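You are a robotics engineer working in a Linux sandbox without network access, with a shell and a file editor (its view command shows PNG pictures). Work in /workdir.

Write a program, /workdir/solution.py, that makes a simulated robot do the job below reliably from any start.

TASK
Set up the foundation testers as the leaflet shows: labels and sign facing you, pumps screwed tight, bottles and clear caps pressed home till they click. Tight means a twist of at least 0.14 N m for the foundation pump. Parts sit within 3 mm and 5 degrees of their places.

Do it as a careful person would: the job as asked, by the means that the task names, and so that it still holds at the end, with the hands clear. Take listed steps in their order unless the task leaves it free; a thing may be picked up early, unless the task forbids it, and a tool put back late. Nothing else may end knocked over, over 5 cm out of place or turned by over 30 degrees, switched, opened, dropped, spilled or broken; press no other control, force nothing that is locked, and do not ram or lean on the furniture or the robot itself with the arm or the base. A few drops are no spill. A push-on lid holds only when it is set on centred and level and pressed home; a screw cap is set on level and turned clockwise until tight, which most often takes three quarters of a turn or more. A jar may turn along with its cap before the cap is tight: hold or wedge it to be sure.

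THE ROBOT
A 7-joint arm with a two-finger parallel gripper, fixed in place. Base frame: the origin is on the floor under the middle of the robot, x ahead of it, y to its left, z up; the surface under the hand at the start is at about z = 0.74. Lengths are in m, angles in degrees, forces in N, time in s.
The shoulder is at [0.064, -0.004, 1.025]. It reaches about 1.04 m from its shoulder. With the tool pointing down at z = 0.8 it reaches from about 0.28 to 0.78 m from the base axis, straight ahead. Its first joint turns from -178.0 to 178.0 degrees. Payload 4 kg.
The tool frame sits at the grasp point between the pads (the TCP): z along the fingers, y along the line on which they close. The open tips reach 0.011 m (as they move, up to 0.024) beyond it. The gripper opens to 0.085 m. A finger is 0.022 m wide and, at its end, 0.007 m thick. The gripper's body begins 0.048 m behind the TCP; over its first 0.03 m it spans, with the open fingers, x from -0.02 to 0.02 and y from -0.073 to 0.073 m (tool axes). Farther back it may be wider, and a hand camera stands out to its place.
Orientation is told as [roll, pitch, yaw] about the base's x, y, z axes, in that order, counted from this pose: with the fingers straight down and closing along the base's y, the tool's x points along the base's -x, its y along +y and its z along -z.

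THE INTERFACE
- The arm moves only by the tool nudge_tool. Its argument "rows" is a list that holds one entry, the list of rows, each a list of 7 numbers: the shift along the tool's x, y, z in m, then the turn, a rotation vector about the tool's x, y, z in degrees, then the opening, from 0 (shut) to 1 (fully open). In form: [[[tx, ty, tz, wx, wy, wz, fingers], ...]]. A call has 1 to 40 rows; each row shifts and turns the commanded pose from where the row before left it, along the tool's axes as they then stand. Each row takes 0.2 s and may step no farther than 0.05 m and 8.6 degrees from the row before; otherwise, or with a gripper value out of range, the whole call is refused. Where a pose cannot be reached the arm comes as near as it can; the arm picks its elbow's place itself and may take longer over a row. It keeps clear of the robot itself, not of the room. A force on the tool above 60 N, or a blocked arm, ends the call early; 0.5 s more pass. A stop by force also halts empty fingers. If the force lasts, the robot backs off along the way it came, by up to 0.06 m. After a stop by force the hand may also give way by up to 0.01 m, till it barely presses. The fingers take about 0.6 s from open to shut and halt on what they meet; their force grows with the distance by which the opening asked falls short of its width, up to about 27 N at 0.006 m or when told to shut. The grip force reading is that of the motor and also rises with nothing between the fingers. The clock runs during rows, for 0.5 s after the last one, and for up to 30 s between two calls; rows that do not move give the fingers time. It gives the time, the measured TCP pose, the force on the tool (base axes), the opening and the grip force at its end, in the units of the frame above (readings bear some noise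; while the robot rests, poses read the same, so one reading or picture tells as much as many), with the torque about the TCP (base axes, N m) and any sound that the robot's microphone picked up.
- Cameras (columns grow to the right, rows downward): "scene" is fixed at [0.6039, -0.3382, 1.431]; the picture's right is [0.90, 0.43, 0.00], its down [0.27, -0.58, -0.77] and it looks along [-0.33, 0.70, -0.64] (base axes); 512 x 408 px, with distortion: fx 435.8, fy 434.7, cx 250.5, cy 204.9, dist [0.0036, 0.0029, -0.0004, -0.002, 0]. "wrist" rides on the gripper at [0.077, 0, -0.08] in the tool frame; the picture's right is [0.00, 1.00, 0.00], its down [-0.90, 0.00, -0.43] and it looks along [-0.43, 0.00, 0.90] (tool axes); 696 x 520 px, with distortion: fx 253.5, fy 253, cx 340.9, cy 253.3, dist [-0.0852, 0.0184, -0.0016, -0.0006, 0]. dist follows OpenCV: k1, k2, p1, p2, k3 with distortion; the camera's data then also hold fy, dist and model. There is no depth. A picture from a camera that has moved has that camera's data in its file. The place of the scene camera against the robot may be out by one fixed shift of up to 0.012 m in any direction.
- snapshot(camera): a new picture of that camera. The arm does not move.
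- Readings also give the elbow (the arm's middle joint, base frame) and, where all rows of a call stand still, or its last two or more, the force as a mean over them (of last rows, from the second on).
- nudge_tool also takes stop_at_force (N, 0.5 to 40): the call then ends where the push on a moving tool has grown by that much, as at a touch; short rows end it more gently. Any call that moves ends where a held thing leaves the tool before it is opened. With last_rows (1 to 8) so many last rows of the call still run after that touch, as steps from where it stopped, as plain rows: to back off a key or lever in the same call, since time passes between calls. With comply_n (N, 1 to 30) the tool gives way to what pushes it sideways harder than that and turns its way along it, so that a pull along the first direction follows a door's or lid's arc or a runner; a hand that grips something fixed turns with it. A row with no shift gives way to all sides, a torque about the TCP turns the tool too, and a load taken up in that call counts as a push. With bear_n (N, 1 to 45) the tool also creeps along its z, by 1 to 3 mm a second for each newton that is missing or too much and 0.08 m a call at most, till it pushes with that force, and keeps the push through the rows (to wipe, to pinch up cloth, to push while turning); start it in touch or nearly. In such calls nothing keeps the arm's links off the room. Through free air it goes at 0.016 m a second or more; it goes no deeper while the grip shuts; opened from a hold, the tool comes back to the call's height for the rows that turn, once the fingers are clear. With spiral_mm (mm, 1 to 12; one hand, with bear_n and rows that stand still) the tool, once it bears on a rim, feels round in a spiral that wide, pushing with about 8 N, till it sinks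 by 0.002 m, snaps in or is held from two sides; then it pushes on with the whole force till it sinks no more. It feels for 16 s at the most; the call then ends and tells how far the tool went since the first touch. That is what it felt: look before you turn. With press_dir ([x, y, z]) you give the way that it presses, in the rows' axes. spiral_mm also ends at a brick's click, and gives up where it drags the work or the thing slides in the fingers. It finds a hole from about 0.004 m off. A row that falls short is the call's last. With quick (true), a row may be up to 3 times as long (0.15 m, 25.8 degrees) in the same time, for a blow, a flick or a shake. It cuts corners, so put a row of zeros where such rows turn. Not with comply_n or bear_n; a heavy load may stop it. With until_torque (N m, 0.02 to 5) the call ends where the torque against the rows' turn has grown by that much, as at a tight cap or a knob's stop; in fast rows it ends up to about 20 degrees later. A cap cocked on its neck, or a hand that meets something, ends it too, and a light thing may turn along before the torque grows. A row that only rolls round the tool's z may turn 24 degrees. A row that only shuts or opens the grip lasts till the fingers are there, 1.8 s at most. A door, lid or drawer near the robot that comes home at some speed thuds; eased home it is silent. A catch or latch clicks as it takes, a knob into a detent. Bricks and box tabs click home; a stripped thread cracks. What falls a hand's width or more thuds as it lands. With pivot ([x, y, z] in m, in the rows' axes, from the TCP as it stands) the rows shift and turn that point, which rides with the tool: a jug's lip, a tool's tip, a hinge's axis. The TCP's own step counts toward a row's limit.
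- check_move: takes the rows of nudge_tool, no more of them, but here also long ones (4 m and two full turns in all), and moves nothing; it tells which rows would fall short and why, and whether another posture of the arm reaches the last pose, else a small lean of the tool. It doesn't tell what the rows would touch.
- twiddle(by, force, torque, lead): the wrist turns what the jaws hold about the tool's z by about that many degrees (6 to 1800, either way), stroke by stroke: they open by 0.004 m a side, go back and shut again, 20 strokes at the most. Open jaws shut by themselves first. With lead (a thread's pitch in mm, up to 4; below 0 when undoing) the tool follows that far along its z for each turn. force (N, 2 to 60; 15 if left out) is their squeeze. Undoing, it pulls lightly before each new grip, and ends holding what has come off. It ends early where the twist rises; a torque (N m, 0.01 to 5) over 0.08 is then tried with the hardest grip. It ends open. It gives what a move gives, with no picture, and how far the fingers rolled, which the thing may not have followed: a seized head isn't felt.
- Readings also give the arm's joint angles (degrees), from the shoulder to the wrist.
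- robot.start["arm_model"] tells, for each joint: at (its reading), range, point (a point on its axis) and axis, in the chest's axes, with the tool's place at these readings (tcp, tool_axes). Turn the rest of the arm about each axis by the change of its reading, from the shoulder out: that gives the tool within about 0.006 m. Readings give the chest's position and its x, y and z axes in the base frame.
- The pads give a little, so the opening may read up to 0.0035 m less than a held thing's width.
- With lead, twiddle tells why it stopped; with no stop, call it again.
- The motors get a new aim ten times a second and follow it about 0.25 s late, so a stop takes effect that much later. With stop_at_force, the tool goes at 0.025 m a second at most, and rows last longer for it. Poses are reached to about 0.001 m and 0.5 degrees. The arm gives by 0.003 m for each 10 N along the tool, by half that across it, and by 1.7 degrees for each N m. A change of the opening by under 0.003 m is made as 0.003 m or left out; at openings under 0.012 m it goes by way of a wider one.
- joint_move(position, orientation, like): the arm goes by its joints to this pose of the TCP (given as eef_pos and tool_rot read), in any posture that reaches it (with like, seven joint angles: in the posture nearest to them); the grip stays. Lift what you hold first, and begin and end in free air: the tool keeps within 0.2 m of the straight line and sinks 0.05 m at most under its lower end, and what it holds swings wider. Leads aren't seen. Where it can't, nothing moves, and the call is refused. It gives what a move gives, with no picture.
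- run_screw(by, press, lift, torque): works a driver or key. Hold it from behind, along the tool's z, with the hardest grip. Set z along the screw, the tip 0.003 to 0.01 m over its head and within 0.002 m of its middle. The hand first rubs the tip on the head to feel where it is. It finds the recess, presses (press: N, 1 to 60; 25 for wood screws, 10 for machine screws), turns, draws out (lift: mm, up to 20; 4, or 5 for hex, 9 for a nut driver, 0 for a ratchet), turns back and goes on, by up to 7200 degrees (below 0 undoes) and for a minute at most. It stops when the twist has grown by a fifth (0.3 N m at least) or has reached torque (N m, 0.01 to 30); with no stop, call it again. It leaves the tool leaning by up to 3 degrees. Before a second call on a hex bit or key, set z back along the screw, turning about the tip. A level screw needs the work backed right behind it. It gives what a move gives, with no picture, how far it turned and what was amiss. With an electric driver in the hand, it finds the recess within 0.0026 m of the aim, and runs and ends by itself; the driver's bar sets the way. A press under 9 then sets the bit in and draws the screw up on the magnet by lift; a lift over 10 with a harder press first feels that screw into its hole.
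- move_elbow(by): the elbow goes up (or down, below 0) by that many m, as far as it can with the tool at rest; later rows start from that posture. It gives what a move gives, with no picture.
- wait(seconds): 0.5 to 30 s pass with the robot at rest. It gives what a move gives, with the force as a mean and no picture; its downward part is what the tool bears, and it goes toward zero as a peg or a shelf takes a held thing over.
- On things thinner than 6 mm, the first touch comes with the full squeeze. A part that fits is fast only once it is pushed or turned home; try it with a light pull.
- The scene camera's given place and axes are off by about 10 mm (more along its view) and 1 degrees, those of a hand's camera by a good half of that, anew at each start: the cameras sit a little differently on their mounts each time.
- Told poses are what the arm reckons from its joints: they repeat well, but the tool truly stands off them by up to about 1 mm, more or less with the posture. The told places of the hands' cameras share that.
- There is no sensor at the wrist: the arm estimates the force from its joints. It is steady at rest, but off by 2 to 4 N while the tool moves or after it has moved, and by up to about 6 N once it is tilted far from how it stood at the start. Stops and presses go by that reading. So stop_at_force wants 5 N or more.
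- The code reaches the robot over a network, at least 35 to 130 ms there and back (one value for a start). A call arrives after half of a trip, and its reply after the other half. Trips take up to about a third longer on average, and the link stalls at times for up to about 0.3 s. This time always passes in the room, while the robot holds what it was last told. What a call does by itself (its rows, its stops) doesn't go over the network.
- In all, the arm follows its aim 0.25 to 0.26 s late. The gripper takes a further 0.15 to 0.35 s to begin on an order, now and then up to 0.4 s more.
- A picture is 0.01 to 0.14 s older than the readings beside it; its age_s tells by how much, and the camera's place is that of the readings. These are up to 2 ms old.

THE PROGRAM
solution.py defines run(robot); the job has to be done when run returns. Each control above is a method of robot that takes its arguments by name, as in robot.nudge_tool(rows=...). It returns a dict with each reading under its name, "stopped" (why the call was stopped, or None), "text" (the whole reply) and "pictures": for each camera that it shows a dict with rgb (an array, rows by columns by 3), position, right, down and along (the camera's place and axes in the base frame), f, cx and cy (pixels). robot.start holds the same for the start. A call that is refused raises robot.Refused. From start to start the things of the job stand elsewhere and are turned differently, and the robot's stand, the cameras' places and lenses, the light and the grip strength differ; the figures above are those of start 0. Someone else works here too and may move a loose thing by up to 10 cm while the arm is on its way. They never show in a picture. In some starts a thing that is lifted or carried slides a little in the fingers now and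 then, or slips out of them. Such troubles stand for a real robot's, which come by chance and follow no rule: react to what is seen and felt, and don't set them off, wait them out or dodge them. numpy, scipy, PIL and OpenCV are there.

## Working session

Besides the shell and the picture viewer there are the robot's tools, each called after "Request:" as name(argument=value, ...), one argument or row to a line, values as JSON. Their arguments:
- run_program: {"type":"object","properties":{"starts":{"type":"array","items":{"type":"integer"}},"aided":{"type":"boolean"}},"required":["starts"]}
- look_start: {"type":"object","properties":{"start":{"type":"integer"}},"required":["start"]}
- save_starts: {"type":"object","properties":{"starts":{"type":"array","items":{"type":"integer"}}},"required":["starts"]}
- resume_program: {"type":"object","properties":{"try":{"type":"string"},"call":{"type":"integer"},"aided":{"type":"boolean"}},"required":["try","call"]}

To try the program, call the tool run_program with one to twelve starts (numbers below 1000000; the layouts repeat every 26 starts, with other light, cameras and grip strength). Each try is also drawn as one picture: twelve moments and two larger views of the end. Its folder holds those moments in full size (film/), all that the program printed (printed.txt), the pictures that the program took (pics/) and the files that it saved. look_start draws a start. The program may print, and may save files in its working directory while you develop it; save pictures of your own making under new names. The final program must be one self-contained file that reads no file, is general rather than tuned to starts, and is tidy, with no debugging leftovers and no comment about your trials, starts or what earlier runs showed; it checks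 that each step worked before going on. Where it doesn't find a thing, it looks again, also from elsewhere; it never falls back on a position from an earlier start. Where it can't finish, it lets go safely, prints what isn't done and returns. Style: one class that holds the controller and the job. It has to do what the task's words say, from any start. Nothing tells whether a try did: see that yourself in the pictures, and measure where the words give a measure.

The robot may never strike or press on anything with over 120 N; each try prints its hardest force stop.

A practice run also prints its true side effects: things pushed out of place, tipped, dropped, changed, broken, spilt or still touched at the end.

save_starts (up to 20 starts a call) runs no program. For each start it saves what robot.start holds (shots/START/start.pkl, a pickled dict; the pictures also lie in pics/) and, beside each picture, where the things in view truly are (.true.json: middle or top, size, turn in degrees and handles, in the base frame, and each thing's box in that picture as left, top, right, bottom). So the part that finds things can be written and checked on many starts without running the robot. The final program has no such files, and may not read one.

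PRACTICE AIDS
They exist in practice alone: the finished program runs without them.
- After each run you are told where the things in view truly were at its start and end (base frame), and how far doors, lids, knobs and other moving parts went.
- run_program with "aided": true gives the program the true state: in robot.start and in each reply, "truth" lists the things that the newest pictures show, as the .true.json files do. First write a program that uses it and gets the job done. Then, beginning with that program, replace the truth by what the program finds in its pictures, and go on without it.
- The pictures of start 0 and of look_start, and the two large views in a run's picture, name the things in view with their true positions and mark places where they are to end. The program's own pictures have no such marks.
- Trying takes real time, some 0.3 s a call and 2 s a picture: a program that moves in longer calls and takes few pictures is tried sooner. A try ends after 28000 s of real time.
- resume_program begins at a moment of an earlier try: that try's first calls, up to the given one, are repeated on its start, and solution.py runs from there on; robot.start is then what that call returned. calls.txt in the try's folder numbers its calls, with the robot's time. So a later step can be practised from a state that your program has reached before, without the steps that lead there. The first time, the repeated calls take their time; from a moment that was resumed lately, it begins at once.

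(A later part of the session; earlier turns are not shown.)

```bash
cd /workdir && cat src/e_see.py src/f_look.py
```

```text
    # ---------------------------------------------------------------- seeing

    def hand_view(self, picture):
        """A view of the hand's camera, with the fingers and what they hold masked out."""
        view = make_view(picture, self.mount_error, self.red_gain)
        fingers = hand_balls(self.width)[0]
        masks = np.split(fingers[fingers[:, 2] > -0.045], 2) + ([self.load_balls(self.load)] if self.load else [])
        for balls in masks:
            around = balls[:, None, :3] + (balls[:, None, 3:] + 0.004) * np.vstack([np.eye(3), -np.eye(3)])
            pixels = project(view, around.reshape(-1, 3) @ self.rot.T + self.pos)
            cv2.fillConvexPoly(view.hidden, cv2.convexHull(pixels.astype(np.int32)), 1)
        view.hidden[HAND_ROW:] = 1
        return view

    def snapshot(self):
        return self.hand_view(self.robot.snapshot(camera="wrist")["pictures"]["wrist"])

    def shows_table(self, view, points, items):
        """Whether the rays through these points would reach the table past the given things."""
        way = points - view.pos
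        free = way[..., 2] < 0
        if self.table:
            free &= in_line_of_sight(self.table, view.pos, points)
        for item in items:
            if item.kind != "keep out" and free.any():
                free[free] = ~in_line_of_sight(item, view.pos, points[free])
        return free

    def find_edges(self, view, item, reach, standing_for):
        """Where a thing's outline is seen against the table, and how many points were looked for."""
        points, directions, normals = outline(view, item)
        others = [grown(other, 0.002) for other in self.obstacles(item, standing_for)]
        wanted = self.shows_table(view, points + 0.002 * normals, others + [item])
        image, level = view.blueness, TABLE_BLUENESS
        if item.kind == "tray":
            # Its glossy sides mirror the table, and black has no hue to speak of.
            wanted &= points[:, 2] > TABLE_Z + item.shape[0][1] - 1e-4
            image, level = view.rgb[..., 2] - view.rgb[..., 0], 50
        if not wanted.any():
            return np.zeros((0, 3)), np.zeros((0, 2)), np.zeros((0, 2)), 0
        points, directions, normals = points[wanted], directions[wanted], normals[wanted]
        pixels = project(view, points)
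        across = unit(project(view, points + 1e-3 * directions) - pixels)[:, ::-1] * (1, -1)
        across *= np.sign(((project(view, points + 1e-3 * normals) - pixels) * across).sum(1))[:, None]
        offsets, slopes = find_steps(view, image, pixels, across, reach)
        seen = slopes > 0.045 * level
        return points[seen], (pixels + offsets[:, None] * across)[seen], across[seen], np.isfinite(slopes).sum()

    def fit(self, item, views, reaches=(5, 3, 2), hinge=None, calibrate=False, standing_for=None):
        """Shift and turn a thing, and mend the camera's mount if asked, till its outline meets the edges.

        It slides and spins on the table, or else across and about a hinge (point, axis). It gets its
        support, the share of its outline that was confirmed, and its weight, the evidence for it.
        """
        def moved(points, values):
            spin = Rotation.from_rotvec(values[2] * axis, degrees=True).as_matrix()
            return (points - pivot) @ spin.T + pivot + values[:2] @ plane, spin

        def misses(values):
            if calibrate:
                for view in views:
                    remount(view, values[4:])
            return values[3] + np.concatenate([
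                ((project(view, moved(points, values)[0]) - pixels) * across).sum(1)
                for view, (points, pixels, across, _) in zip(views, edges)])

        scale = np.array([0.003, 0.003, 3, 0.3] + ([0.01] * 3 + [0.02] * 3) * calibrate)
        for reach in reaches:
            pivot, axis = hinge or (middle(item), UP)
            plane = np.linalg.svd(axis[None])[2][1:]
            edges = [self.find_edges(view, item, reach, standing_for) for view in views]
            start = np.r_[np.zeros(4), self.mount_error[:6 * calibrate]]
            values = least_squares(lambda v: np.r_[misses(v), 0.3 * v / scale], start,
                                   loss="soft_l1", f_scale=0.3, x_scale=scale, max_nfev=15).x
            item.pos, spin = moved(item.pos, values)
            item.rot = spin @ item.rot
            confirmed, looked_for = (np.abs(misses(values)) < 1.2).sum(), sum(edge[3] for edge in edges)
            item.support = confirmed / max(looked_for, 1)
            item.weight = confirmed - CHANCE_SUPPORT * looked_for
            if calibrate:
                self.mount_error = values[4:]
        return item

    def spot_tray(self, view):
        """The dark oblong on the blue table in one picture, roughly, and how well it fits."""
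        steps = np.arange(-1, 1, 2 * CELL)
        cells = np.stack(np.meshgrid(steps[len(steps) // 3:], steps, [TABLE_Z + 0.02], indexing="ij"), -1)[:, :, 0]
        blue = view.blueness > 0.6 * TABLE_BLUENESS
        grey = view.rgb.mean(2)
        dark = (grey < 0.8 * np.median(grey[blue])) & ~blue if blue.any() else blue
        blue, dark = (np.nan_to_num(sample(view, np.float32(mask), project(view, cells))) for mask in (blue, dark))
        steps = np.arange(-40, 41) * 2 * CELL
        patch = np.stack(np.meshgrid(steps, steps, [0.015], indexing="ij"), -1)[:, :, 0]
        best = 0, None
        for heading in range(-90, 90, 5):
            distance = distance_to(thing("tray", (0, 0, 0), turn(2, heading)), patch)
            inside, around = np.float32(distance < 0), np.float32((distance > 0.012) & (distance < 0.04))
            score = cv2.filter2D(dark, -1, inside / inside.sum()) * cv2.filter2D(blue, -1, around / around.sum())
            if score.max() > best[0]:
                pos = cells.reshape(-1, 3)[score.argmax()] - 0.02 * UP
                best = score.max(), thing("tray", pos, turn(2, heading + 180 * (turn(2, heading)[:, 0] @ pos < 0)))
        return best

    def map_table(self, views, known):
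        """A map in the tray's frame of how solid each cell is (NaN if unseen), and in how many views."""
        x, y = np.arange(-0.3, 0.32, CELL), np.arange(-0.42, 0.42, CELL)
        cells = np.stack(np.meshgrid(x, y, [MAP_HEIGHT], indexing="ij"), -1)[:, :, 0] @ self.tray.rot.T + self.tray.pos
        solid = np.full(cells.shape[:2], np.nan, np.float32)
        count = np.zeros(cells.shape[:2], int)
        for view in views:
            here = 1 - sample(view, view.blueness, project(view, cells)) / TABLE_BLUENESS
            seen = np.isfinite(here)
            seen[seen] = self.shows_table(view, cells[seen], [grown(item, 0.003) for item in known])
            solid[seen] = np.fmin(solid[seen], here[seen])
            count += seen
        return cells, solid, count

    def place_model(self, model, cell, heading):
        """A copy of a model that stands at the origin, moved to a cell of the map."""
        rot = self.tray.rot @ turn(2, heading)
        return thing(model.kind, cell - MAP_HEIGHT * UP + rot @ model.pos, rot @ model.rot, model.shape)

    def find_fixtures(self, views):
        """Find the table's edges, the leaflet, the pump rack and the sign in its rest."""
        self.table = self.rack = self.rest = self.sign = None
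        self.surroundings = []
        cells, solid, _ = self.map_table(views, [self.tray])
        blue = cv2.morphologyEx(np.uint8(solid < 0.4), cv2.MORPH_OPEN, np.ones((7, 7), np.uint8))
        labels = cv2.connectedComponents(blue)[1]
        top = (cells[labels == np.bincount(labels[labels > 0]).argmax()] - self.tray.pos) @ self.tray.rot
        low, high = np.percentile(top, [0.05, 99.95], axis=0)
        self.table = thing("table", self.at(*(low + high)[:2] / 2), self.tray.rot,
                           ((-0.001, 0, *(high - low)[:2] / 2),))
        on_table = distance_to(self.table, cells - MAP_HEIGHT * UP) < 0.001
        evidence = np.float32(np.nan_to_num(2 * np.clip(solid, 0, 1) - 1) * on_table)
        for kind, headings in (("leaflet", range(-12, 13, 3)), ("rack", range(-30, 31, 5)), ("rest", range(-45, 46, 5))):
            model = thing(kind, (0, 0, 0), np.eye(3), LEAFLET_FOOT if kind == "leaflet" else None)
            score, heading = match(evidence, model, headings, 0.012)
            best = np.unravel_index(score.argmax(), score.shape)
            item = self.place_model(model, cells[best], heading[best])
            if kind == "leaflet":
                item.pos -= item.rot[:, 0] * LEAFLET_FOOT[0][2]
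                item.rot = item.rot @ turn(1, LEAFLET_LEAN)
                item.shape = SHAPES[kind]
                item.pos += item.rot[:, 0] * item.shape[0][2]
                self.surroundings = [item, self.keep_out(0, -0.67, 0.5, 0.3, 0.2)]
            else:
                setattr(self, kind, item)
            evidence[distance_to(item, cells) < 0.004] = 0
        self.place_sign_model()
        self.fit(self.rack, views, (8, 5, 3, 2))
        self.fit(self.rest, views, (8, 5, 3, 2))
        self.place_sign_model()

    def place_sign_model(self):
        self.sign = thing("sign", self.rest.pos + REST_FLOOR * UP, self.rest.rot)

    def keep_out(self, x, y, half_x, half_y, height):
        return thing("keep out", self.at(x, y), self.tray.rot, ((0, height, half_x, half_y),))

    def guesses(self, cells, solid):
        """Poses of parts that might explain what a map shows."""
        def peaks(score, least):
            places = np.argwhere((score > least) & (score == cv2.dilate(score, np.ones((11, 11)))))
            return sorted(map(tuple, places), key=lambda place: -score[place])[:6]

        solid = np.clip(solid, 0, 1)
        for kind in ("bottle", "pump"):
            score, heading = match(np.nan_to_num(2 * solid - 1), flat(kind), range(0, 360, 10), 0.008)
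            for place in peaks(score, 0.2):
                yield from (self.place_model(flat(kind), cells[place], heading[place] + flip) for flip in (0, 180))
        model = thing("bottle", (0, 0, 0), np.eye(3))
        score, heading = match(np.nan_to_num(2 * solid - 1), model, range(0, 90, 10), 0.008)
        yield from (self.place_model(model, cells[place], heading[place]) for place in peaks(score, 0.5))
        opaque = cv2.dilate(cv2.erode(np.uint8(solid > 0.85), np.ones((2, 2))), np.ones((5, 5))) > 0
        faint = np.where(opaque, 0, np.minimum(np.nan_to_num(solid), 0.45))
        model = thing("cap", (0, 0, 0), np.eye(3))
        for place in peaks(match(faint, model, [0], 0.014)[0], 0.04):
            yield self.place_model(model, cells[place], 0)
            yield from (self.place_model(flat("cap"), cells[place], heading) for heading in range(0, 180, 45))

    def find_parts(self, views, on_rack):
        """Find the loose parts on the table: of guesses that overlap, the best confirmed one stands."""
        self.loose = list(on_rack)
        cells, solid, _ = self.map_table(views, self.obstacles())
        guesses = [self.fit(guess, views, (5, 3)) for guess in self.guesses(cells, solid)]
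        guesses = [self.fit(guess, views, (3, 2)) for guess in guesses if guess.support > 0.3]
        for part in sorted(guesses, key=lambda guess: -guess.weight):
            spine = part.pos + np.outer(np.linspace(0.15, 0.85, 5), part.rot[:, 2] * LENGTH[part.kind])
            apart = all(distance_to(other, spine).min() > 0.003 for other in self.loose)
            if apart and part.weight > 20 and self.missing(part.kind):
                self.loose.append(part)
        for part in self.loose[len(on_rack):]:
            self.fit(part, views, (3, 2))
            self.note_tone(part, views)

    def colours(self, view, item, points):
        """The colours on a patch of a thing's surface, or None where it is not all in sight."""
        colours = sample(view, view.rgb, project(view, points))
        ends = points[[0, 0, -1, -1], [0, -1, 0, -1]]
        hidden = any(in_line_of_sight(other, end, view.pos[None]).any()
                     for other in self.obstacles(item) if other.kind != "keep out" for end in ends)
        return None if hidden or np.isnan(colours).any() else colours + 1

    def note_tone(self, part, views):
        """Note how pale a bottle's best lit face is against the table: much blue and little yellow."""
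        if part.kind != "bottle":
            return
        for view, spin in product(views, range(0, 360, 90)):
            rot = part.rot @ turn(2, spin)
            points = patch(part.pos, rot, 0.018, (-0.011, 0.011), (0.012, 0.055), 0.004)
            seen = rot[2, 0] > -0.5 + (not stands(part)) and unit(view.pos - points[0, 0]) @ rot[:, 0] > 0.3
            colours = self.colours(view, part, points) if seen else None
            table = view.rgb[view.blueness > 0.75 * TABLE_BLUENESS][::7]
            if colours is not None and len(table):
                _, green, blue = np.log(np.median(colours, (0, 1)) / np.median(table, 0))
                part.tones.append(2 * blue - green)

    def name_shades(self):
        """Share the shades that are still wanted among the loose bottles."""
        bottles = [part for part in self.loose if part.kind == "bottle"]
        wanted = [shade for shade in POCKETS if shade not in self.home["bottle"]]
        tones = [np.percentile(part.tones, 20) if part.tones else np.nan for part in bottles]
        best = min(permutations(wanted, len(bottles)),
                   key=lambda shades: np.nansum([(TONES[shade] - tone) ** 2 for shade, tone in zip(shades, tones)]))
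        for part, shade in zip(bottles, best):
            part.shade = shade

    def print_on_face(self, view, bottle, rot):
        """How much fine print there is on that face of a bottle toward which rot's x points."""
        colours = self.colours(view, bottle, patch(bottle.pos, rot, 0.018, (-0.012, 0.012), (0.014, 0.056), 0.0005))
        if colours is None:
            return np.nan
        fine = cv2.GaussianBlur(np.log(colours.mean(2) + 10), (0, 0), 1.2)
        detail = fine - cv2.GaussianBlur(fine, (0, 0), 4)
        return np.abs(detail - detail.mean(0)).mean()

    @staticmethod
    def end_fullness(view, cap, end):
        """How full a cap's tint is just inside an end (0 or 1) seen edge on; at the shut end it is fainter."""
        across = unit(np.cross(cap.pos - view.pos, cap.rot[:, 2]))
        along = end * LENGTH["cap"] + (1 - 2 * end) * np.arange(-0.007, 0.011, 0.00025)
        points = cap.pos + along[:, None, None] * cap.rot[:, 2] + np.linspace(-0.011, 0.011, 45)[:, None] * across
        tint = np.log(sample(view, view.rgb, project(view, points)) + 12) @ (1, 1, -2)
        profile = np.sort(tint, 1)[:, 12:-8].mean(1)
        outside, inside = profile[:12].mean(), profile[-16:].mean()
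        if not inside - outside > 0.05:
            return np.nan
        profile = (profile - outside) / (inside - outside)
        edge = np.flatnonzero(profile[:-14] < 0.3)[-1]
        return profile[edge + 8:edge + 14].mean()

    # ---------------------------------------------------------------- looking about

    def look(self, target, eyes, extra, subject=None, facing=None):
        """A view of a point from the handiest of these places for the camera, or None."""
        free = np.ones(len(eyes), bool)
        for item in self.obstacles(subject) if facing is None else []:
            free &= ~in_line_of_sight(item, target, eyes) | (item.kind == "keep out")
        if not free.any():
            return None
        index, heading, tilt = np.array(list(product(np.flatnonzero(free), range(0, 360, 15), range(-30, 31, 15)))).T
        rot = pointing_down(heading) @ turn(1, tilt)
        sight = apply(np.swapaxes(rot, 1, 2), target - eyes[index]) @ CAMERA_AXES
        across, down = np.degrees(np.arctan2(sight[:, :2], sight[:, 2:])).T
        extra = extra[index] + np.abs(tilt) / 20 + (across / 30) ** 2
        if facing is not None:
            extra += np.abs(wrap(heading - facing)) / 20
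        framed = np.flatnonzero((np.abs(across) < 42) & (down > -34) & (down < 4))
        pos, rot = (eyes[index] - rot @ (CAMERA + CAMERA_AXES @ self.mount_error[:3]))[framed], rot[framed]
        cost, postures = self.rate(pos, rot, (0,), FULL_OPENING, [grown(item, 0.008) for item in self.obstacles()])
        cost += extra[framed]
        if not np.isfinite(cost).any():
            return None
        if self.opening < FULL_OPENING:
            self.set_opening(FULL_OPENING)
        self.travel(*(values[cost.argmin()] for values in (pos, rot, postures)))
        return self.snapshot()

    def look_down(self, x, y, height, facing):
        """A view of the table from a place in the tray's frame, or from one nearer or higher."""
        eye = self.at(x, y, height)
        inward, higher = np.array(list(product((0, 0.04, 0.08, 0.14), (0, 0.03, 0.07)))).T
        eyes = eye - np.outer(inward, unit(eye * (1, 1, 0))) + np.outer(higher, UP)
        facing += bearing(self.tray.rot[:, 0])
        target = eye - turn(2, facing) @ (0.2 * height, 0, height)
        return self.look(target, eyes, 30 * (inward + higher), facing=facing)

    def look_across(self, item, point, side, distances=(0.13, 0.16, 0.2, 0.25, 0.3)):
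        """A view of a point on a thing from the given side, or else from above or the other side."""
        slant, distance = np.array(list(product((25, 12, 38, 0, -15, -30), distances))).T
        ways = np.outer(np.sin(np.radians(slant)), side) + np.outer(np.cos(np.radians(slant)), UP)
        return self.look(point, point + distance[:, None] * ways, np.abs(slant - 25) / 20 + 20 * distance, item)

    def find_tray(self):
        """Find the tray roughly in the scene or from where the hand is, then better from above."""
        for _ in range(3):
            self.red_gain, self.mount_error = None, np.zeros(6)
            scene = make_view(self.robot.snapshot(camera="scene")["pictures"]["scene"], np.zeros(6))
            score, self.tray = max(self.spot_tray(scene), self.spot_tray(self.snapshot()), key=lambda spot: spot[0])
            if score > 0.4:
                self.surroundings = [self.keep_out(0, 0, 0.5, 0.6, 0.18)]
                view = self.look_down(*HIGH_VIEWS[0])
                score, self.tray = self.spot_tray(view) if view else (0, None)
                if score > 0.4 and self.fit(self.tray, [view], (14, 14, 10, 5)).support > 0.7:
                    self.red_gain = view.red_gain
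                    self.surroundings = [self.keep_out(0, 0, 0.5, 0.6, 0.18), self.keep_out(0.4, 0, 0.19, 0.5, 0.3)]
                    return
            self.move(self.aim_pos + (-0.03, -0.06, 0.04))
        raise RuntimeError("the tray was not found")

    def views_from(self, places):
        return [view for view in (self.look_down(*place) for place in places) if view]

    def views_of_blind_spots(self, views):
        """More views, of those parts of the table that the given ones show least."""
        cells, _, count = self.map_table(views, self.obstacles())
        blind = (count < 2 + self.setbacks // 2) & (distance_to(self.table, cells - MAP_HEIGHT * UP) < 0.001)
        for item in self.obstacles():
            blind &= distance_to(item, cells) > 0.008
        blind = cv2.blur(np.float32(blind), (25, 25))
        heading, slant, distance = np.array(list(product(range(0, 360, 30), (8, 20, 35, 50), (0.22, 0.28, 0.36)))).T
        ways = distance[:, None] * (turn(2, heading) @ turn(1, slant))[..., 2]
        more = []
        for _ in range(4):
            target = cells.reshape(-1, 3)[blind.argmax()]
            blind[np.linalg.norm(cells - target, axis=-1) < 0.1] = 0
            for side in (1, -1):
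                more.append(self.look(target, target + ways, 5 * distance + 6 * side * (ways @ self.tray.rot[:, 1])))
        return [view for view in more if view]

    def missing(self, kind):
        return len(POCKETS) - len(self.home[kind]) - sum(part.kind == kind for part in self.loose)

    def survey(self):
        """Look the whole table over; the first time, also learn how the camera sits on the hand."""
        first = self.table is None
        if first:
            self.find_tray()
        on_rack = [part for part in self.loose if middle(part)[2] > TABLE_Z + 0.045]
        views = self.views_from(HIGH_VIEWS)
        if first:
            if self.fit(self.tray, views, (14, 10, 5, 3, 2), calibrate=True).support < 0.7:
                raise RuntimeError("the views of the tray do not agree")
        self.find_fixtures(views)
        if first:
            views += self.views_from(LOW_VIEWS)
            self.fit(self.tray, views, (3, 2, 2), calibrate=True)
            self.find_fixtures(views)
        self.find_parts(views, on_rack)
        if any(self.missing(kind) for kind in LENGTH):
            self.find_parts(views + self.views_of_blind_spots(views), on_rack)
        self.name_shades()

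    def end_views(self, part, sense):
        """A close view across each end of a part, from opposite sides."""
        side = sense * np.cross(part.rot[:, 0 if stands(part) else 2], UP)
        return [self.look_across(part, part.pos + end * LENGTH[part.kind] * part.rot[:, 2], side * (1 - 2 * end))
                for end in (0, 1)]

    def inspect(self, part):
        """Look at a loose part from near by, to settle how it lies and which end is which."""
        views = self.end_views(part, 1)
        seen = [view for view in views if view]
        options = [thing(part.kind, part.pos, part.rot) for _ in range(1 + (part.kind != "cap" and not stands(part)))]
        for option in options[1:]:
            reverse(option)
        if seen:
            best = max((self.fit(option, seen, (12, 8, 5, 3), standing_for=part) for option in options),
                       key=lambda option: option.weight)
            if best.weight < 0 or np.linalg.norm(middle(best) - middle(part)) > 0.012:
                raise RuntimeError(f"the {part.kind} is not where it was seen")
            part.pos, part.rot = best.pos, best.rot
        self.note_tone(part, seen)
        self.name_shades()
        if part.kind == "cap" and not stands(part) and not part.way_known:
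            self.find_open_end(part, views)

    def find_open_end(self, cap, views):
        """Turn a lying cap's frame so that its z runs from the open end to the shut one."""
        lead = 0
        for sense in (-1, 1, 0):
            fullness = [self.end_fullness(view, cap, end) if view else np.nan for end, view in enumerate(views)]
            lead += np.nansum((np.array(fullness) - END_FULLNESS) * (1, -1))
            if abs(lead) > 0.1 or not sense:
                break
            views = self.end_views(cap, sense)
        if lead < 0:
            reverse(cap)
        cap.way_known = True

    def check_still_there(self, item):
        """See from where the hand is that a thing has not been moved."""
        seen = thing(item.kind, item.pos, item.rot)
        self.fit(seen, [self.snapshot()], (6, 4), standing_for=item)
        shift = np.linalg.norm(middle(seen) - middle(item))
        if seen.weight < -8 or (seen.weight > 8 and shift > 0.008):
            raise RuntimeError(f"the {item.kind} has been moved")

    def find_label(self, bottle):
        """Look at the four faces of an upright bottle, and turn its frame so that the label faces -x."""
        faces = bottle.rot @ turn(2, np.arange(0, 360, 90))
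        faces = faces[np.argsort(wrap(bearing(faces[..., 0]) - bearing(bottle.pos)))]
        heading, slant, distance = np.array(list(product((0, -18, 18), (45, 55, 35), (0.12, 0.15, 0.19)))).T
        ways = distance[:, None] * (turn(2, heading) @ turn(1, slant))[..., 2]
        extra = np.abs(heading) / 30 + np.abs(slant - 48) / 15 + 25 * distance
        scores = []
        for rot in faces:
            target = bottle.pos + rot @ (0.018, 0, 0.035)
            view = self.look(target, target + ways @ rot.T, extra, bottle)
            scores.append(self.print_on_face(view, bottle, rot) if view else np.nan)
        scores = np.array(scores)
        blank = np.sort(scores[np.isfinite(scores)])[:-1]
        if len(blank) < 2 or np.nanmax(scores) < max(0.01, 1.5 * blank.max()):
            return False
        bottle.rot = faces[np.nanargmax(scores)] @ turn(2, 180)
        bottle.label_found = True
        return True
```

```bash
cd /workdir && cat src/y_dev.py src/z_truth.py x8.py x7.py lg.sh off.py src/final_run.txt; ls runs; ls runs/023_start26 | head -100
```

```text
import pickle, time, traceback
np.set_printoptions(precision=4, suppress=True, linewidth=200)
LOG = open('log.txt', 'w')
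def log(*a): print(*a, file=LOG, flush=True)
class Spy:
    def __init__(s, r): s.r = r; s.n = 0
    def __getattr__(s, n):
        f = getattr(s.r, n)
        if n in ('start', 'Refused'): return f
        def g(**k):
            s.n += 1
            try: o = f(**k)
            except s.r.Refused as e:
                log('      REFUSED', n, e, np.round(k.get('like', 0))); raise
            ex = [l[:150] for l in o['text'].split('\n') if not l.startswith(('t:', 'eef', 'tool_rot', 'contact_f', 'wrist_t', 'width', 'gripper_f', 'joint', 'elbow', 'chest', 'truth', 'mean force', 'stops so'))]
            if n != 'snapshot' and (ex or 'bear_n' in k): log('      #%d %s %s z=%.4f F=%s w=%.4f' % (s.n, n, {a: b for a, b in k.items() if a not in ('rows', 'position', 'orientation', 'like')}, o['eef_pos'][2], o['contact_force'], o['width']), ex)
            if n == 'joint_move' and np.abs(np.array(k["like"]) - o["joint angles"]).max() > 25: log("      jm like", np.round(k["like"]), "got", o["joint angles"])
            if n == 'snapshot': s.truth = o.get('truth') or []
            return o
        return g
class Dev(TesterJob):
    SAVE = True
    def __init__(s, robot):
        TesterJob.__init__(s, Spy(robot)); s.T = {}; s.tag = ''
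        if robot.start['t'] > 0: s.opening = s.width if robot.start['gripper_force'] < 5 else 0
    def snapshot(s):
        pic = s.robot.snapshot(camera='wrist')['pictures']['wrist']; v = s.hand_view(pic); v.n = s.robot.n
        s.remember()
        if s.SAVE: pickle.dump(dict(pic=pic, p=s.pos, R=s.rot, width=s.width, truth=s.robot.truth, tag=s.tag, mount=s.mount_error, gain=s.red_gain), open('v%04d_%s.pkl' % (s.robot.n, s.tag), 'wb'))
        return v
    def remember(s):
        for t in s.robot.truth:
            s.T = {k: u for k, u in s.T.items() if not (u['name'] == t['name'] and (np.linalg.norm(np.subtract(u['centre'], t['centre'])) < 0.01 or not t['name'].endswith(('pump', 'cap'))))}
            s.T[(t['name'], tuple(t['centre']))] = t
    def versus(s, it, T=None):
        L = [t for t in (T or s.T.values()) if t['name'].endswith(it.kind)]
        if not L: return it.kind + ' ?'
        t = min(L, key=lambda t: np.linalg.norm(middle(it) - t['centre'])); d = (t['centre'] - middle(it)) @ s.tray.rot * 1000
        h = bearing(it.rot[:, 0 if stands(it) else 2])
        return '%s%s%s d(%.1f,%.1f,%.1f) y%.0f t%d s%.2f/%d' % (it.kind[:3], '^' * upright(it).item() + 'v' * int(it.rot[2, 2] < -.5), (it.shade or '?')[0] + '=' + t['name'].split()[1][0] + '%.2f' % np.percentile(it.tones or [9], 20) if it.kind == 'bottle' else '', *d, wrap(h - t['yaw']), t['tilt'], getattr(it, 'support', 0), getattr(it, 'weight', 0))
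    def peek(s, it, tag):
        s.tag = tag; s.snapshot()
        if s.load: it = thing(it.kind, s.pos + s.rot @ s.load.pos, s.rot @ s.load.rot)
        log('   ', tag, '#%d' % s.robot.n, s.versus(it, s.robot.truth))
    def survey(s):
        s.tag = 'survey'; s.T = {}; t0 = time.time(); TesterJob.survey(s)
        rk = [t for t in s.T.values() if t['name'] == 'pump rack']
        log('survey #%d t=%.0f (%.0fs) gain %.2f tray sup %.2f yaw %.2f' % (s.robot.n, s.reply['t'], time.time() - t0, s.red_gain, s.tray.support, bearing(s.tray.rot[:, 0])), s.tray.pos, np.round(s.mount_error * ([1000] * 3 + [57.3] * 3), 1))
        for it in [s.rack, s.rest, s.sign] + s.loose: log('     ', s.versus(it), np.round((middle(it) - s.tray.pos) @ s.tray.rot, 3)[:2])
    def inspect(s, part):
        s.tag = 'inspect'; TesterJob.inspect(s, part); log('  inspect #%d' % s.robot.n, s.versus(part, s.robot.truth))
    def end_fullness(s, v, cap, end):
        r = TesterJob.end_fullness(v, cap, end); log('      sharp', v.n, end, '%.3f' % r); return r
    def print_on_face(s, v, b, rot):
        r = TesterJob.print_on_face(s, v, b, rot); log('      print', v.n, '%.1f' % (r * 1000)); return r
    def find_label(s, b):
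        s.tag = 'label'; r = TesterJob.find_label(s, b); log('  label', r, s.versus(b, s.robot.truth)); return r
    def fit(s, item, views, *a, **k):
        r = TesterJob.fit(s, item, views, *a, **k)
        if k.get('standing_for') and s.tag != 'inspect': log('      still', item.kind, 's%.2f/%d' % (r.support, r.weight), 'shift %.1f' % (1000 * np.linalg.norm(middle(r) - middle(k['standing_for']))))
        return r
    def take(s, g):
        s.tag = 'take'; log('  take #%d t=%.0f' % (s.robot.n, s.reply['t']), g.load.item.kind, 'cost %.1f lean %s open %.3f' % (g.cost, getattr(g, 'lean', '-'), g.opening), np.round(g.posture)); TesterJob.take(s, g)
    def carry(s, r):
        TesterJob.carry(s, r); log('  carry cost %.1f w %.4f' % (getattr(r, 'cost', 0), s.width), np.round(r.posture)); s.peek(s.load.item, 'held')
    def let_go(s, r):
        it = s.load.item; log('  let go at %s' % np.round((s.pos - r.pos) @ s.tray.rot * 1000, 1)); TesterJob.let_go(s, r); s.peek(it, 'left')
    def fit_next(s, kind):
        log('== %s #%d t=%.0f' % (kind, s.robot.n, s.reply['t'])); s.dump()
        try: TesterJob.fit_next(s, kind)
        except RuntimeError as e:
            log('!! SETBACK #%d' % s.robot.n, e); raise
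    def dump(s):
        pickle.dump({k: v for k, v in s.__dict__.items() if k not in ('robot', 'reply')}, open('state%04d.pkl' % s.robot.n, 'wb'))
    def restore(s, f):
        d = pickle.load(open(f, 'rb'))
        for k in ('pos', 'rot', 'angles', 'width', 'force'): d.pop(k)
        s.__dict__.update(d)

def truth_world(J,things,rack=None,flip=()):
    T={t['name']:t for t in things}
    rk=rack or T['pump rack']; S=turn(2,rk['yaw']+90.)
    J.rack=thing('rack',np.r_[rk['centre'][:2],0.74],S)
    J.tray=thing('tray',J.rack.pos+S@[0.0362,0.2355,0],S)
    sg=T['tester sign']; G=turn(2,sg['yaw']+90.)
    J.sign=thing('sign',np.r_[sg['centre'][:2],0.744],G); J.rest=thing('rest',np.r_[sg['centre'][:2],0.74],G)
    lf=T.get('leaflet'); foot=(S.T@(lf['centre']-J.tray.pos))*[1,1,0]-[0.0965,0,0] if lf else np.array([0.152,0,0])
    J.surroundings=[thing('leaflet',J.at(*foot)+S@turn(1,27.)@[0.05,0,0],S@turn(1,27.),((0,0.30,0.05,0.21),)),
                    thing('next',J.at(0.1,-0.6),S,((0,0.075,0.4,0.23),)),thing('posts',J.at(-0.13,-0.43),S,((0,0.19,0.07,0.025),))]
    J.loose=[]
    for i,t in enumerate(things):
        k={'bottle':'bottle','pump':'pump','cap':'cap'}.get(t['name'].split()[-1])
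        if k:
            h=t['yaw']+(-90 if k=='pump' else 0)+(180 if i in flip and k!='bottle' else 0); R=lying(float(h))
            p=thing(k,np.r_[t['centre'][:2],0.74+RADIUS[k]]-R[:,2]*LENGTH[k]/2,R); p.name=t['name']; J.loose.append(p)
def run(robot):
    Dev(robot).do_job()
def run(robot):
    J=Dev(robot); J.survey()
    for p in list(J.loose):
        if p.kind=='cap' or p.weight<60:
            try: J.inspect(p)
            except RuntimeError as e: log('!!',e)
    J.dump()
#!/bin/bash
# compact log: lg.sh run [from] [to]
cat runs/$1*/log.txt | grep -vE "^      (rac|res|sig|bot|pum|cap|print|sharp)" | sed -e "s/stopped in row [0-9]*: the force on the tool changed.*/TOUCH/" -e "s/nudge_tool //" -e "s/'//g" -e 's/  */ /g' | sed -n "${2:-1},${3:-1000}p" | cut -c1-${4:-190}
import pickle,time,json,glob,sys
exec(compile(''.join(open(f).read() for f in sorted(glob.glob('src/[a-x]_*.py'))+['src/z_truth.py']),'all','exec'))
open('all','w').write(''.join(open(f).read() for f in sorted(glob.glob('src/[a-x]_*.py'))+['src/z_truth.py']))
np.set_printoptions(precision=4, suppress=True, linewidth=200)
def loadviews(J,F):
    V=[];T={}
    for f in F:
        d=pickle.load(open(f,'rb')); J.pos,J.rot,J.width=d['p'],d['R'],d.get('width',0.085); V.append(J.hand_view(d['pic']))
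        for t in d['truth'] or []: T[(t['name'],tuple(t['centre']))]=t
    return V,list(T.values())
def job(s): return TesterJob(Record(start=pickle.load(open(f'shots/{s%26}/start.pkl','rb'))))
def nearest(T,it,word):
    L=[t for t in T if t['name'].endswith(word)]; return min(L,key=lambda t:np.linalg.norm(middle(it)-t['centre'])) if L else None
def saved(s):
    J=job(s); d,V,T=pickle.load(open(f'v/s{s}.pkl','rb')); J.__dict__.update(d); return J,V,T
SS=(0,1,2,7,9,14,16,20,22,25)


def run(robot):
    TesterJob(robot).do_job()
002_start1
004_start0
005_start0
006_start0
007_start0
007_start1
008_start0
008_start1
008_start14
008_start16
008_start2
008_start20
008_start22
008_start25
008_start7
008_start9
009_start0
010_start0
011_start0
012_start0
013_start0
014_start0
015_start0
016_start0
017_start0
018_start0
019_start0
020_start13
020_start15
020_start18
020_start2
020_start6
021_start26
021_start35
022_start27
022_start28
022_start40
022_start42
022_start48
022_start51
023_start26
023_start27
023_start32
calls.txt
film
film.png
log.txt
pics
printed.txt
solution.py
state0028.pkl
state0150.pkl
state0211.pkl
state0285.pkl
state0303.pkl
state0343.pkl
state0365.pkl
state0408.pkl
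state0439.pkl
state0447.pkl
state0497.pkl
state0537.pkl
state0609.pkl
state0649.pkl
state0695.pkl
v0002_survey.pkl
v0006_survey.pkl
v0008_survey.pkl
v0010_survey.pkl
v0012_survey.pkl
v0014_survey.pkl
v0016_survey.pkl
v0018_survey.pkl
v0020_survey.pkl
v0022_survey.pkl
v0024_survey.pkl
v0026_survey.pkl
v0028_survey.pkl
v0031_inspect.pkl
v0033_inspect.pkl
v0039_take.pkl
v0076_held.pkl
v0077_held.pkl
v0083_left.pkl
v0093_label.pkl
v0096_label.pkl
v0099_label.pkl
v0102_label.pkl
v0111_survey.pkl
v0113_survey.pkl
v0115_survey.pkl
v0117_survey.pkl
v0119_survey.pkl
v0121_survey.pkl
v0123_survey.pkl
v0125_survey.pkl
v0128_survey.pkl
v0130_survey.pkl
v0135_survey.pkl
v0138_survey.pkl
v0141_survey.pkl
v0143_survey.pkl
v0148_survey.pkl
v0150_survey.pkl
v0154_inspect.pkl
v0157_inspect.pkl
v0161_take.pkl
v0172_held.pkl
v0173_held.pkl
v0178_left.pkl
v0184_label.pkl
v0187_label.pkl
v0190_label.pkl
v0193_label.pkl
v0204_held.pkl
v0211_left.pkl
v0214_inspect.pkl
v0217_inspect.pkl
v0220_take.pkl
v0227_held.pkl
v0236_left.pkl
v0239_inspect.pkl
v0241_inspect.pkl
v0245_take.pkl
v0251_held.pkl
v0252_held.pkl
v0257_left.pkl
v0262_label.pkl
v0265_label.pkl
v0268_label.pkl
v0271_label.pkl
v0279_held.pkl
v0285_left.pkl
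v0289_survey.pkl
v0291_survey.pkl
v0293_survey.pkl
v0295_survey.pkl
v0297_survey.pkl
v0299_survey.pkl
v0301_survey.pkl
v0303_survey.pkl
v0305_inspect.pkl
v0307_inspect.pkl
```

```bash
cd /workdir && ./lg.sh 023_start26 1 200 200
```

```text
survey #28 t=54 (66s) gain 1.02 tray sup 0.96 yaw 45.09 [0.4099 0.361 0.74 ] [-4.5 -2. -2.1 -0.1 0.3 -0.8]
== bottle #28 t=54
 inspect #33 boti=i-0.17 d(0.7,-0.6,0.0) y-0 t90 s0.85/137
 take #33 t=72 bottle cost 1.3 lean 45.0 open 0.056 [ 50. 38. 0. 125. 79. -39. -24.]
 still bottle s1.00/36 shift 1.2
 REFUSED joint_move it found no way there; nothing moved [46. 30. 0. 86. 62. 31. 5.]
 REFUSED joint_move it found no way there; nothing moved [42. 40. 0. 76. 48. 63. 25.]
 REFUSED joint_move it found no way there; nothing moved [39. 50. 0. 66. 34. 95. 45.]
 REFUSED joint_move it found no way there; nothing moved [39. 52. 0. 68. 34. 92. 43.]
 carry cost 0.3 w 0.0365 [39. 52. 0. 68. 34. 92. 43.]
 held #76 bot^?=i9.00 d(1.8,1.2,1.7) y179 t12 s0.00/0
 still rack s1.00/59 shift 0.2
 #80 {stop_at_force: 6} z=0.8620 F=[0.0, 0.3, 1.1] w=0.0365 ["TOUCH
 let go at [-0.1 0.2 0.6]
 left #83 bot^i=i-0.17 d(7.9,8.0,-0.5) y179 t0 s0.85/137
 label True bot^i=i-0.17 d(7.9,8.0,-0.5) y89 t0 s0.85/137
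 take #102 t=185 bottle cost 1.0 lean - open 0.056 [ 5. 32. -20. 86. 12. 64. 153.]
 #105 {stop_at_force: 12} z=0.8881 F=[-2.0, -0.8, 4.4] w=0.0568 ["TOUCH
 #106 {stop_at_force: 10} z=0.8850 F=[0.1, -0.4, 0.1] w=0.0565 ["TOUCH
!! SETBACK #106 the fingers met something on their way to the bottle
survey #150 t=274 (86s) gain 1.02 tray sup 0.96 yaw 45.09 [0.4099 0.361 0.74 ] [-4.5 -2. -2.1 -0.1 0.3 -0.8]
== bottle #150 t=274
 inspect #157 both=h-0.48 d(0.9,-0.3,0.0) y0 t90 s0.91/209
 take #157 t=304 bottle cost 1.7 lean 37.0 open 0.056 [61. 53. 0. 74. -2. 90. -3.]
 still bottle s0.96/59 shift 0.5
 carry cost 0.7 w 0.0360 [ 44. 35. 0. 116. -84. -44. 37.]
 held #172 bot^?=h9.00 d(0.0,-0.8,-0.2) y180 t0 s0.00/0
 still rack s0.00/0 shift 0.0
 #175 {stop_at_force: 6} z=0.8592 F=[-0.9, -2.2, 2.4] w=0.0360 ["TOUCH
 let go at [ 0.2 0.6 -0.4]
 left #178 bot^h=h-0.48 d(0.7,-0.1,-0.5) y-180 t0 s0.91/209
 label True bot^h=h-0.48 d(0.7,-0.1,-0.5) y90 t0 s0.91/209
 take #193 t=370 bottle cost 1.0 lean - open 0.056 [ 21. 40. 0. 69. -0. 71. -126.]
 carry cost 0.4 w 0.0360 [46. 34. 0. 91. -0. 55. -1.]
 held #204 bot^?=h9.00 d(-1.2,-0.5,0.3) y90 t0 s0.00/0
 #207 {bear_n: 24, spiral_mm: 5} z=0.8129 F=[3.8, -14.7, 9.5] w=0.0360 [the tool went since the first touch: [0.0002, 0.0019, 0.0]]
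 #208 {bear_n: 30, spiral_mm: 5} z=0.8129 F=[-0.9, -0.5, 6.2] w=0.0360 [the tool went since the first touch: [0.0009, -0.0033, 0.0]]
 let go at [ 0.8 -1.5 1.2]
 left #211 bot^h=h-0.48 d(1.2,-0.1,1.5) y90 t0 s0.91/209
== bottle #211 t=445
 inspect #217 botm=m-1.20 d(0.2,-0.3,0.0) y1 t90 s0.94/183
 take #217 t=465 bottle cost 0.7 lean 0.0 open 0.056 [ 29. 26. 0. 118. -0. 36. 20.]
 still bottle s0.88/50 shift 0.9
 carry cost 1.0 w 0.0360 [ 68. 34. 0. 101. -0. 45. -108.]
 held #227 bot?=m9.00 d(-0.2,-1.0,0.2) y-48 t90 s0.00/0
 #233 {stop_at_force: 6} z=0.7703 F=[-0.5, -1.1, 1.1] w=0.0360 ["TOUCH
 let go at [ 0.2 -0.5 0.1]
 left #236 botm=m-1.20 d(0.4,-1.0,0.0) y0 t90 s0.94/183
 inspect #241 botm=m-1.32 d(0.8,0.6,0.0) y0 t90 s0.94/183
 take #241 t=511 bottle cost 1.1 lean 45.0 open 0.056 [ 91. 55. 0. 76. 32. 83. -145.]
 still bottle s1.00/35 shift 1.3
 carry cost 0.5 w 0.0360 [38. 49. 0. 75. 34. 88. 41.]
 held #251 bot^?=m9.00 d(-0.4,-0.7,0.8) y180 t1 s0.00/0
 still rack s1.00/52 shift 0.2
 #254 {stop_at_force: 6} z=0.8607 F=[0.3, -1.7, 1.1] w=0.0360 ["TOUCH
 let go at [ 0. -0.1 -0.4]
 left #257 bot^m=m-1.32 d(-0.4,-0.5,-0.5) y-180 t0 s0.94/183
 label True bot^m=m-1.32 d(-0.4,-0.5,-0.5) y90 t0 s0.94/183
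 take #271 t=571 bottle cost 1.1 lean - open 0.056 [ 3. 29. -20. 91. 11. 62. 154.]
 carry cost 1.0 w 0.0360 [38. 34. 0. 91. -0. 55. 7.]
 held #279 bot^?=m9.00 d(-0.5,-0.3,-0.0) y90 t0 s0.00/0
 #281 {bear_n: 24, spiral_mm: 5} z=0.8129 F=[2.4, -9.9, 7.8] w=0.0360 [the tool went since the first touch: [-0.0003, 0.0016, 0.0]]
 #282 {bear_n: 30, spiral_mm: 5} z=0.8117 F=[-0.6, -0.7, 0.4] w=0.0365 [the tool went since the first touch: [0.0004, -0.0014, -0.0013], heard: snap, stopped in row 15: it sank and bears again, or is 
 let go at [ 0.9 -0.2 -0.1]
 left #285 bot^m=m-1.32 d(1.1,-0.5,0.5) y89 t0 s0.94/183
== bottle #285 t=625
!! SETBACK #285 no loose bottle was found
survey #303 t=654 (37s) gain 1.02 tray sup 0.96 yaw 45.09 [0.4099 0.361 0.74 ] [-4.5 -2. -2.1 -0.1 0.3 -0.8]
== bottle #303 t=654
 inspect #307 boti=i9.00 d(-27.7,-156.7,0.0) y-173 t90 s0.58/21
 take #307 t=675 cap cost 6.1 lean 0.0 open 0.047 [ 29. 45. 0. 80. -0. 56. -43.]
 still cap s0.59/10 shift 1.3
 carry cost 1.4 w 0.0408 [ 23. 28. 0. 114. -0. 38. -13.]
 held #315 cap d(1.3,-0.6,-0.4) y72 t90 s0.00/0
 #317 {stop_at_force: 6} z=0.7680 F=[-0.6, -1.0, 1.1] w=0.0408 ["TOUCH
 let go at [ 0.6 -0. 0.2]
 left #320 cap d(2.6,-2.6,0.0) y90 t90 s0.88/77
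!! SETBACK #326 the bottle is not where it was seen
survey #343 t=746 (38s) gain 1.02 tray sup 0.96 yaw 45.09 [0.4099 0.361 0.74 ] [-4.5 -2. -2.1 -0.1 0.3 -0.8]
== bottle #343 t=746
!! SETBACK #347 the bottle is not where it was seen
survey #365 t=802 (43s) gain 1.02 tray sup 0.96 yaw 45.09 [0.4099 0.361 0.74 ] [-4.5 -2. -2.1 -0.1 0.3 -0.8]
== bottle #365 t=802
 inspect #369 boti=i9.00 d(-26.7,-157.2,0.0) y-172 t90 s0.62/28
!! SETBACK #369 no grip was found on the bottle
survey #408 t=907 (95s) gain 1.02 tray sup 0.96 yaw 45.09 [0.4099 0.361 0.74 ] [-4.5 -2. -2.1 -0.1 0.3 -0.8]
== bottle #408 t=907
 inspect #413 boti=i9.00 d(-30.8,-152.7,0.0) y4 t90 s0.72/127
 take #413 t=933 bottle cost 9.0 lean 12.0 open 0.038 [ 33. 44. 0. 81. 15. 53. -87.]
 still bottle s0.93/21 shift 2.5
!! SETBACK #420 the fingers did not get the bottle
survey #439 t=983 (48s) gain 1.02 tray sup 0.96 yaw 45.09 [0.4099 0.361 0.74 ] [-4.5 -2. -2.1 -0.1 0.3 -0.8]
== bottle #439 t=983
!! SETBACK #446 the bottle is not where it was seen
== pump #447 t=1028
 inspect #453 pum d(0.6,-0.5,0.0) y-90 t90 s0.67/141
 take #453 t=1038 pump cost 3.6 lean 0.0 open 0.032 [ 41. 31. 0. 110. -0. 40. -118.]
 still pump s0.63/24 shift 0.5
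 carry cost 1.0 w 0.0253 [71. 36. 0. 99. 0. 45. 69.]
 held #463 pum d(0.0,-0.7,0.5) y-89 t90 s0.00/0
 #469 {stop_at_force: 6} z=0.7660 F=[-0.9, -1.0, 2.0] w=0.0253 ["TOUCH
 let go at [ 0.6 0.2 -0.8]
 left #472 pum d(1.9,-1.0,0.0) y-90 t90 s0.67/141
!! SETBACK #479 the pump is not where it was seen
survey #497 t=1128 (35s) gain 1.02 tray sup 0.96 yaw 45.09 [0.4099 0.361 0.74 ] [-4.5 -2. -2.1 -0.1 0.3 -0.8]
== pump #497 t=1128
 inspect #502 pum d(1.0,-0.6,0.0) y-90 t90 s0.67/103
 take #502 t=1154 pump cost 5.6 lean 52.0 open 0.046 [ 94. 62. 0. 68. 34. 92. -146.]
 still pump s0.57/15 shift 0.6
 carry cost 3.3 w 0.0253 [ 42. 30. 0. 110. 53. 51. 55.]
 held #514 pum^ d(0.4,-1.1,0.6) y-166 t0 s0.00/0
 still rack s1.00/63 shift 0.4
 #517 {stop_at_force: 6} z=0.8288 F=[-0.6, -2.2, 1.6] w=0.0253 ["TOUCH
 let go at [-0.2 0.1 -1.4]
 left #520 pum^ d(-0.4,-0.5,-1.0) y-166 t0 s0.67/103
 take #520 t=1203 pump cost 2.9 lean - open 0.046 [16. 30. 0. 95. -0. 55. 29.]
 carry cost 0.4 w 0.0253 [ 46. 31. 0. 88. 0. 60. 134.]
 held #529 pum^ d(0.2,-0.6,-1.1) y-165 t0 s0.00/0
 #532 {bear_n: 9, spiral_mm: 5} z=0.8498 F=[-3.2, 1.1, 11.6] w=0.0253 [the tool went since the first touch: [0.0034, -0.0024, -0.0022]]
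 #533 twiddle {by: 1200, force: 25, torque: 0.26, lead: 3} z=0.8450 F=[-0.8, -0.8, 1.3] w=0.0387 [fingers rolled: 889.0, strokes: 7, stopped: the twist at the wrist rose to the torque asked for]
 #534 twiddle {by: 1200, force: 25, torque: 0.26, lead: 3} z=0.8450 F=[-0.7, -0.7, 1.2] w=0.0393 [fingers rolled: 8.0, strokes: 2, stopped: the twist at the wrist rose to the torque asked for]
 let go at [ 1.4 -0. -5.1]
 left #537 pum^ d(1.2,-0.1,1.0) y16 t0 s0.67/103
== pump #537 t=1336
 inspect #546 pum d(0.1,-0.1,0.0) y-90 t90 s0.73/99
 take #546 t=1352 pump cost 2.6 lean 25.0 open 0.046 [ -21. 31. -40. 132. -83. -23. -101.]
 still pump s0.76/40 shift 0.7
 REFUSED joint_move it found no way there; nothing moved [ -4. 23. -30. 123. -66. 4. -60.]
 carry cost 1.5 w 0.0253 [ 51. 34. 0. 109. 23. 56. 33.]
 held #563 pum d(-0.3,-0.5,0.0) y-90 t90 s0.00/0
 #565 {stop_at_force: 6} z=0.7683 F=[-0.8, -1.1, 1.1] w=0.0253 ["TOUCH
 let go at [-0.2 0.1 -0.3]
 left #568 pum d(-0.5,-1.0,0.0) y-90 t90 s0.73/99
 inspect #575 pum d(0.8,-0.8,0.0) y-91 t90 s0.73/99
 take #575 t=1412 pump cost 5.8 lean 52.0 open 0.046 [ 73. 53. 20. 93. 18. 77. -147.]
 still pump s0.74/33 shift 0.7
 carry cost 3.1 w 0.0253 [33. 50. 0. 68. 24. 92. 36.]
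 held #587 pum^ d(-0.8,0.0,0.3) y-165 t1 s0.00/0
 still rack s1.00/63 shift 0.4
 #590 {stop_at_force: 6} z=0.8282 F=[-0.5, -0.3, 2.1] w=0.0253 ["TOUCH
 let go at [ 0.5 0.6 -2.1]
 left #593 pum^ d(-0.4,-0.5,-1.0) y-165 t0 s0.73/99
 take #593 t=1460 pump cost 2.5 lean - open 0.046 [ 16. 30. 0. 95. -0. 55. -31.]
 carry cost 0.2 w 0.0253 [38. 32. 0. 88. 0. 61. 52.]
 held #601 pum^ d(-0.7,-0.4,-1.1) y-165 t0 s0.00/0
 #604 {bear_n: 9, spiral_mm: 5} z=0.8499 F=[1.8, -13.3, 9.6] w=0.0253 [the tool went since the first touch: [0.0, 0.0003, -0.0007]]
 #605 twiddle {by: 1200, force: 25, torque: 0.26, lead: 3} z=0.8431 F=[-1.0, -0.8, 1.9] w=0.0385 [fingers rolled: 880.0, strokes: 7, stopped: the twist at the wrist rose to the torque asked for]
 #606 twiddle {by: 1200, force: 25, torque: 0.26, lead: 3} z=0.8431 F=[-0.9, -0.5, 1.8] w=0.0385 [fingers rolled: 0.0, strokes: 2, stopped: the twist at the wrist rose to the torque asked for]
 let go at [ 1. 0.1 -6.5]
 left #609 pum^ d(1.1,-0.5,0.0) y15 t0 s0.73/99
== cap #609 t=1587
 inspect #616 cap d(0.9,0.2,0.0) y-180 t90 s0.65/35
 take #616 t=1604 cap cost 1.3 lean 45.0 open 0.052 [ 51. 55. -20. 81. -15. 79. 141.]
 still cap s0.46/3 shift 0.9
 carry cost 0.3 w 0.0325 [38. 51. 0. 76. 34. 86. 39.]
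 held #627 cap^ d(0.0,0.5,0.9) y-177 t0 s0.00/0
 still rack s1.00/41 shift 1.0
 #630 {stop_at_force: 6} z=0.8374 F=[-2.0, -0.9, 1.6] w=0.0325 ["TOUCH
 let go at [ 0.2 0.5 -1.4]
 left #633 cap^ d(0.3,0.2,-0.5) y-177 t0 s0.65/35
 take #633 t=1636 cap cost 0.3 lean - open 0.052 [ 16. 29. 0. 93. -0. 58. -16.]
 carry cost 0.3 w 0.0325 [46. 31. 0. 88. -0. 62. 29.]
 held #642 cap^ d(-0.1,-0.9,0.8) y-177 t0 s0.00/0
 #645 {bear_n: 26, spiral_mm: 5} z=0.8606 F=[-2.0, 3.7, 7.0] w=0.0325 [the tool went since the first touch: [0.0019, -0.0045, 0.0004]]
 #646 {bear_n: 32, spiral_mm: 5} z=0.8598 F=[-0.4, -0.6, 9.7] w=0.0325 [the tool went since the first touch: [-0.0045, 0.0009, -0.0008]]
 let go at [-4. -0.8 1.7]
 left #649 cap^ d(1.2,-0.1,2.5) y-168 t0 s0.65/35
== cap #649 t=1696
 inspect #657 cap d(-0.1,-0.1,0.0) y-89 t90 s0.74/89
 take #657 t=1717 cap cost 1.6 lean 45.0 open 0.052 [ 17. 39. 0. 123. 119. -52. -23.]
 still cap s0.47/4 shift 1.1
 carry cost 0.4 w 0.0325 [42. 58. 0. 59. 39. 88. 52.]
 held #675 cap^ d(0.6,0.2,0.4) y-151 t1 s0.00/0
 still rack s1.00/30 shift 0.4
 #678 {stop_at_force: 6} z=0.8395 F=[-0.8, -0.3, 1.2] w=0.0325 ["TOUCH
 let go at [-0.1 0.4 0.3]
 left #681 cap^ d(0.6,0.0,-0.5) y-151 t0 s0.74/89
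 take #681 t=1763 cap cost 0.3 lean - open 0.052 [21. 41. 0. 71. -0. 68. -6.]
 carry cost 0.3 w 0.0325 [38. 31. 0. 87. 0. 62. 37.]
 held #689 cap^ d(0.2,0.1,-0.1) y-152 t0 s0.00/0
 #692 {bear_n: 26, spiral_mm: 5} z=0.8579 F=[0.6, -1.6, 1.5] w=0.0325 [the tool went since the first touch: [-0.0012, -0.0001, -0.0013], heard: snap, stopped in row 15: it sank and bears again, or is 
 let go at [ 0.2 0.7 -0.2]
 left #695 cap^ d(1.1,-0.5,0.5) y-151 t0 s0.74/89
== sign #695 t=1797
 take #695 t=1797 sign cost 0.3 lean - open 0.023 [67. 53. 0. 37. 0. 90. 68.]
 still rest s0.99/52 shift 0.1
 carry cost 0.1 w 0.0027 [46. 34. 0. 73. 0. 73. 89.]
 held #704 sig^ d(0.2,0.4,0.2) y90 t0 s0.00/0
 #707 {stop_at_force: 6} z=0.9040 F=[-0.2, -0.5, 1.2] w=0.0027 ["TOUCH
 let go at [0.5 0.3 0. ]
 left #710 sig^ d(-1.2,-0.1,0.0) y90 t1 s0.00/0
```

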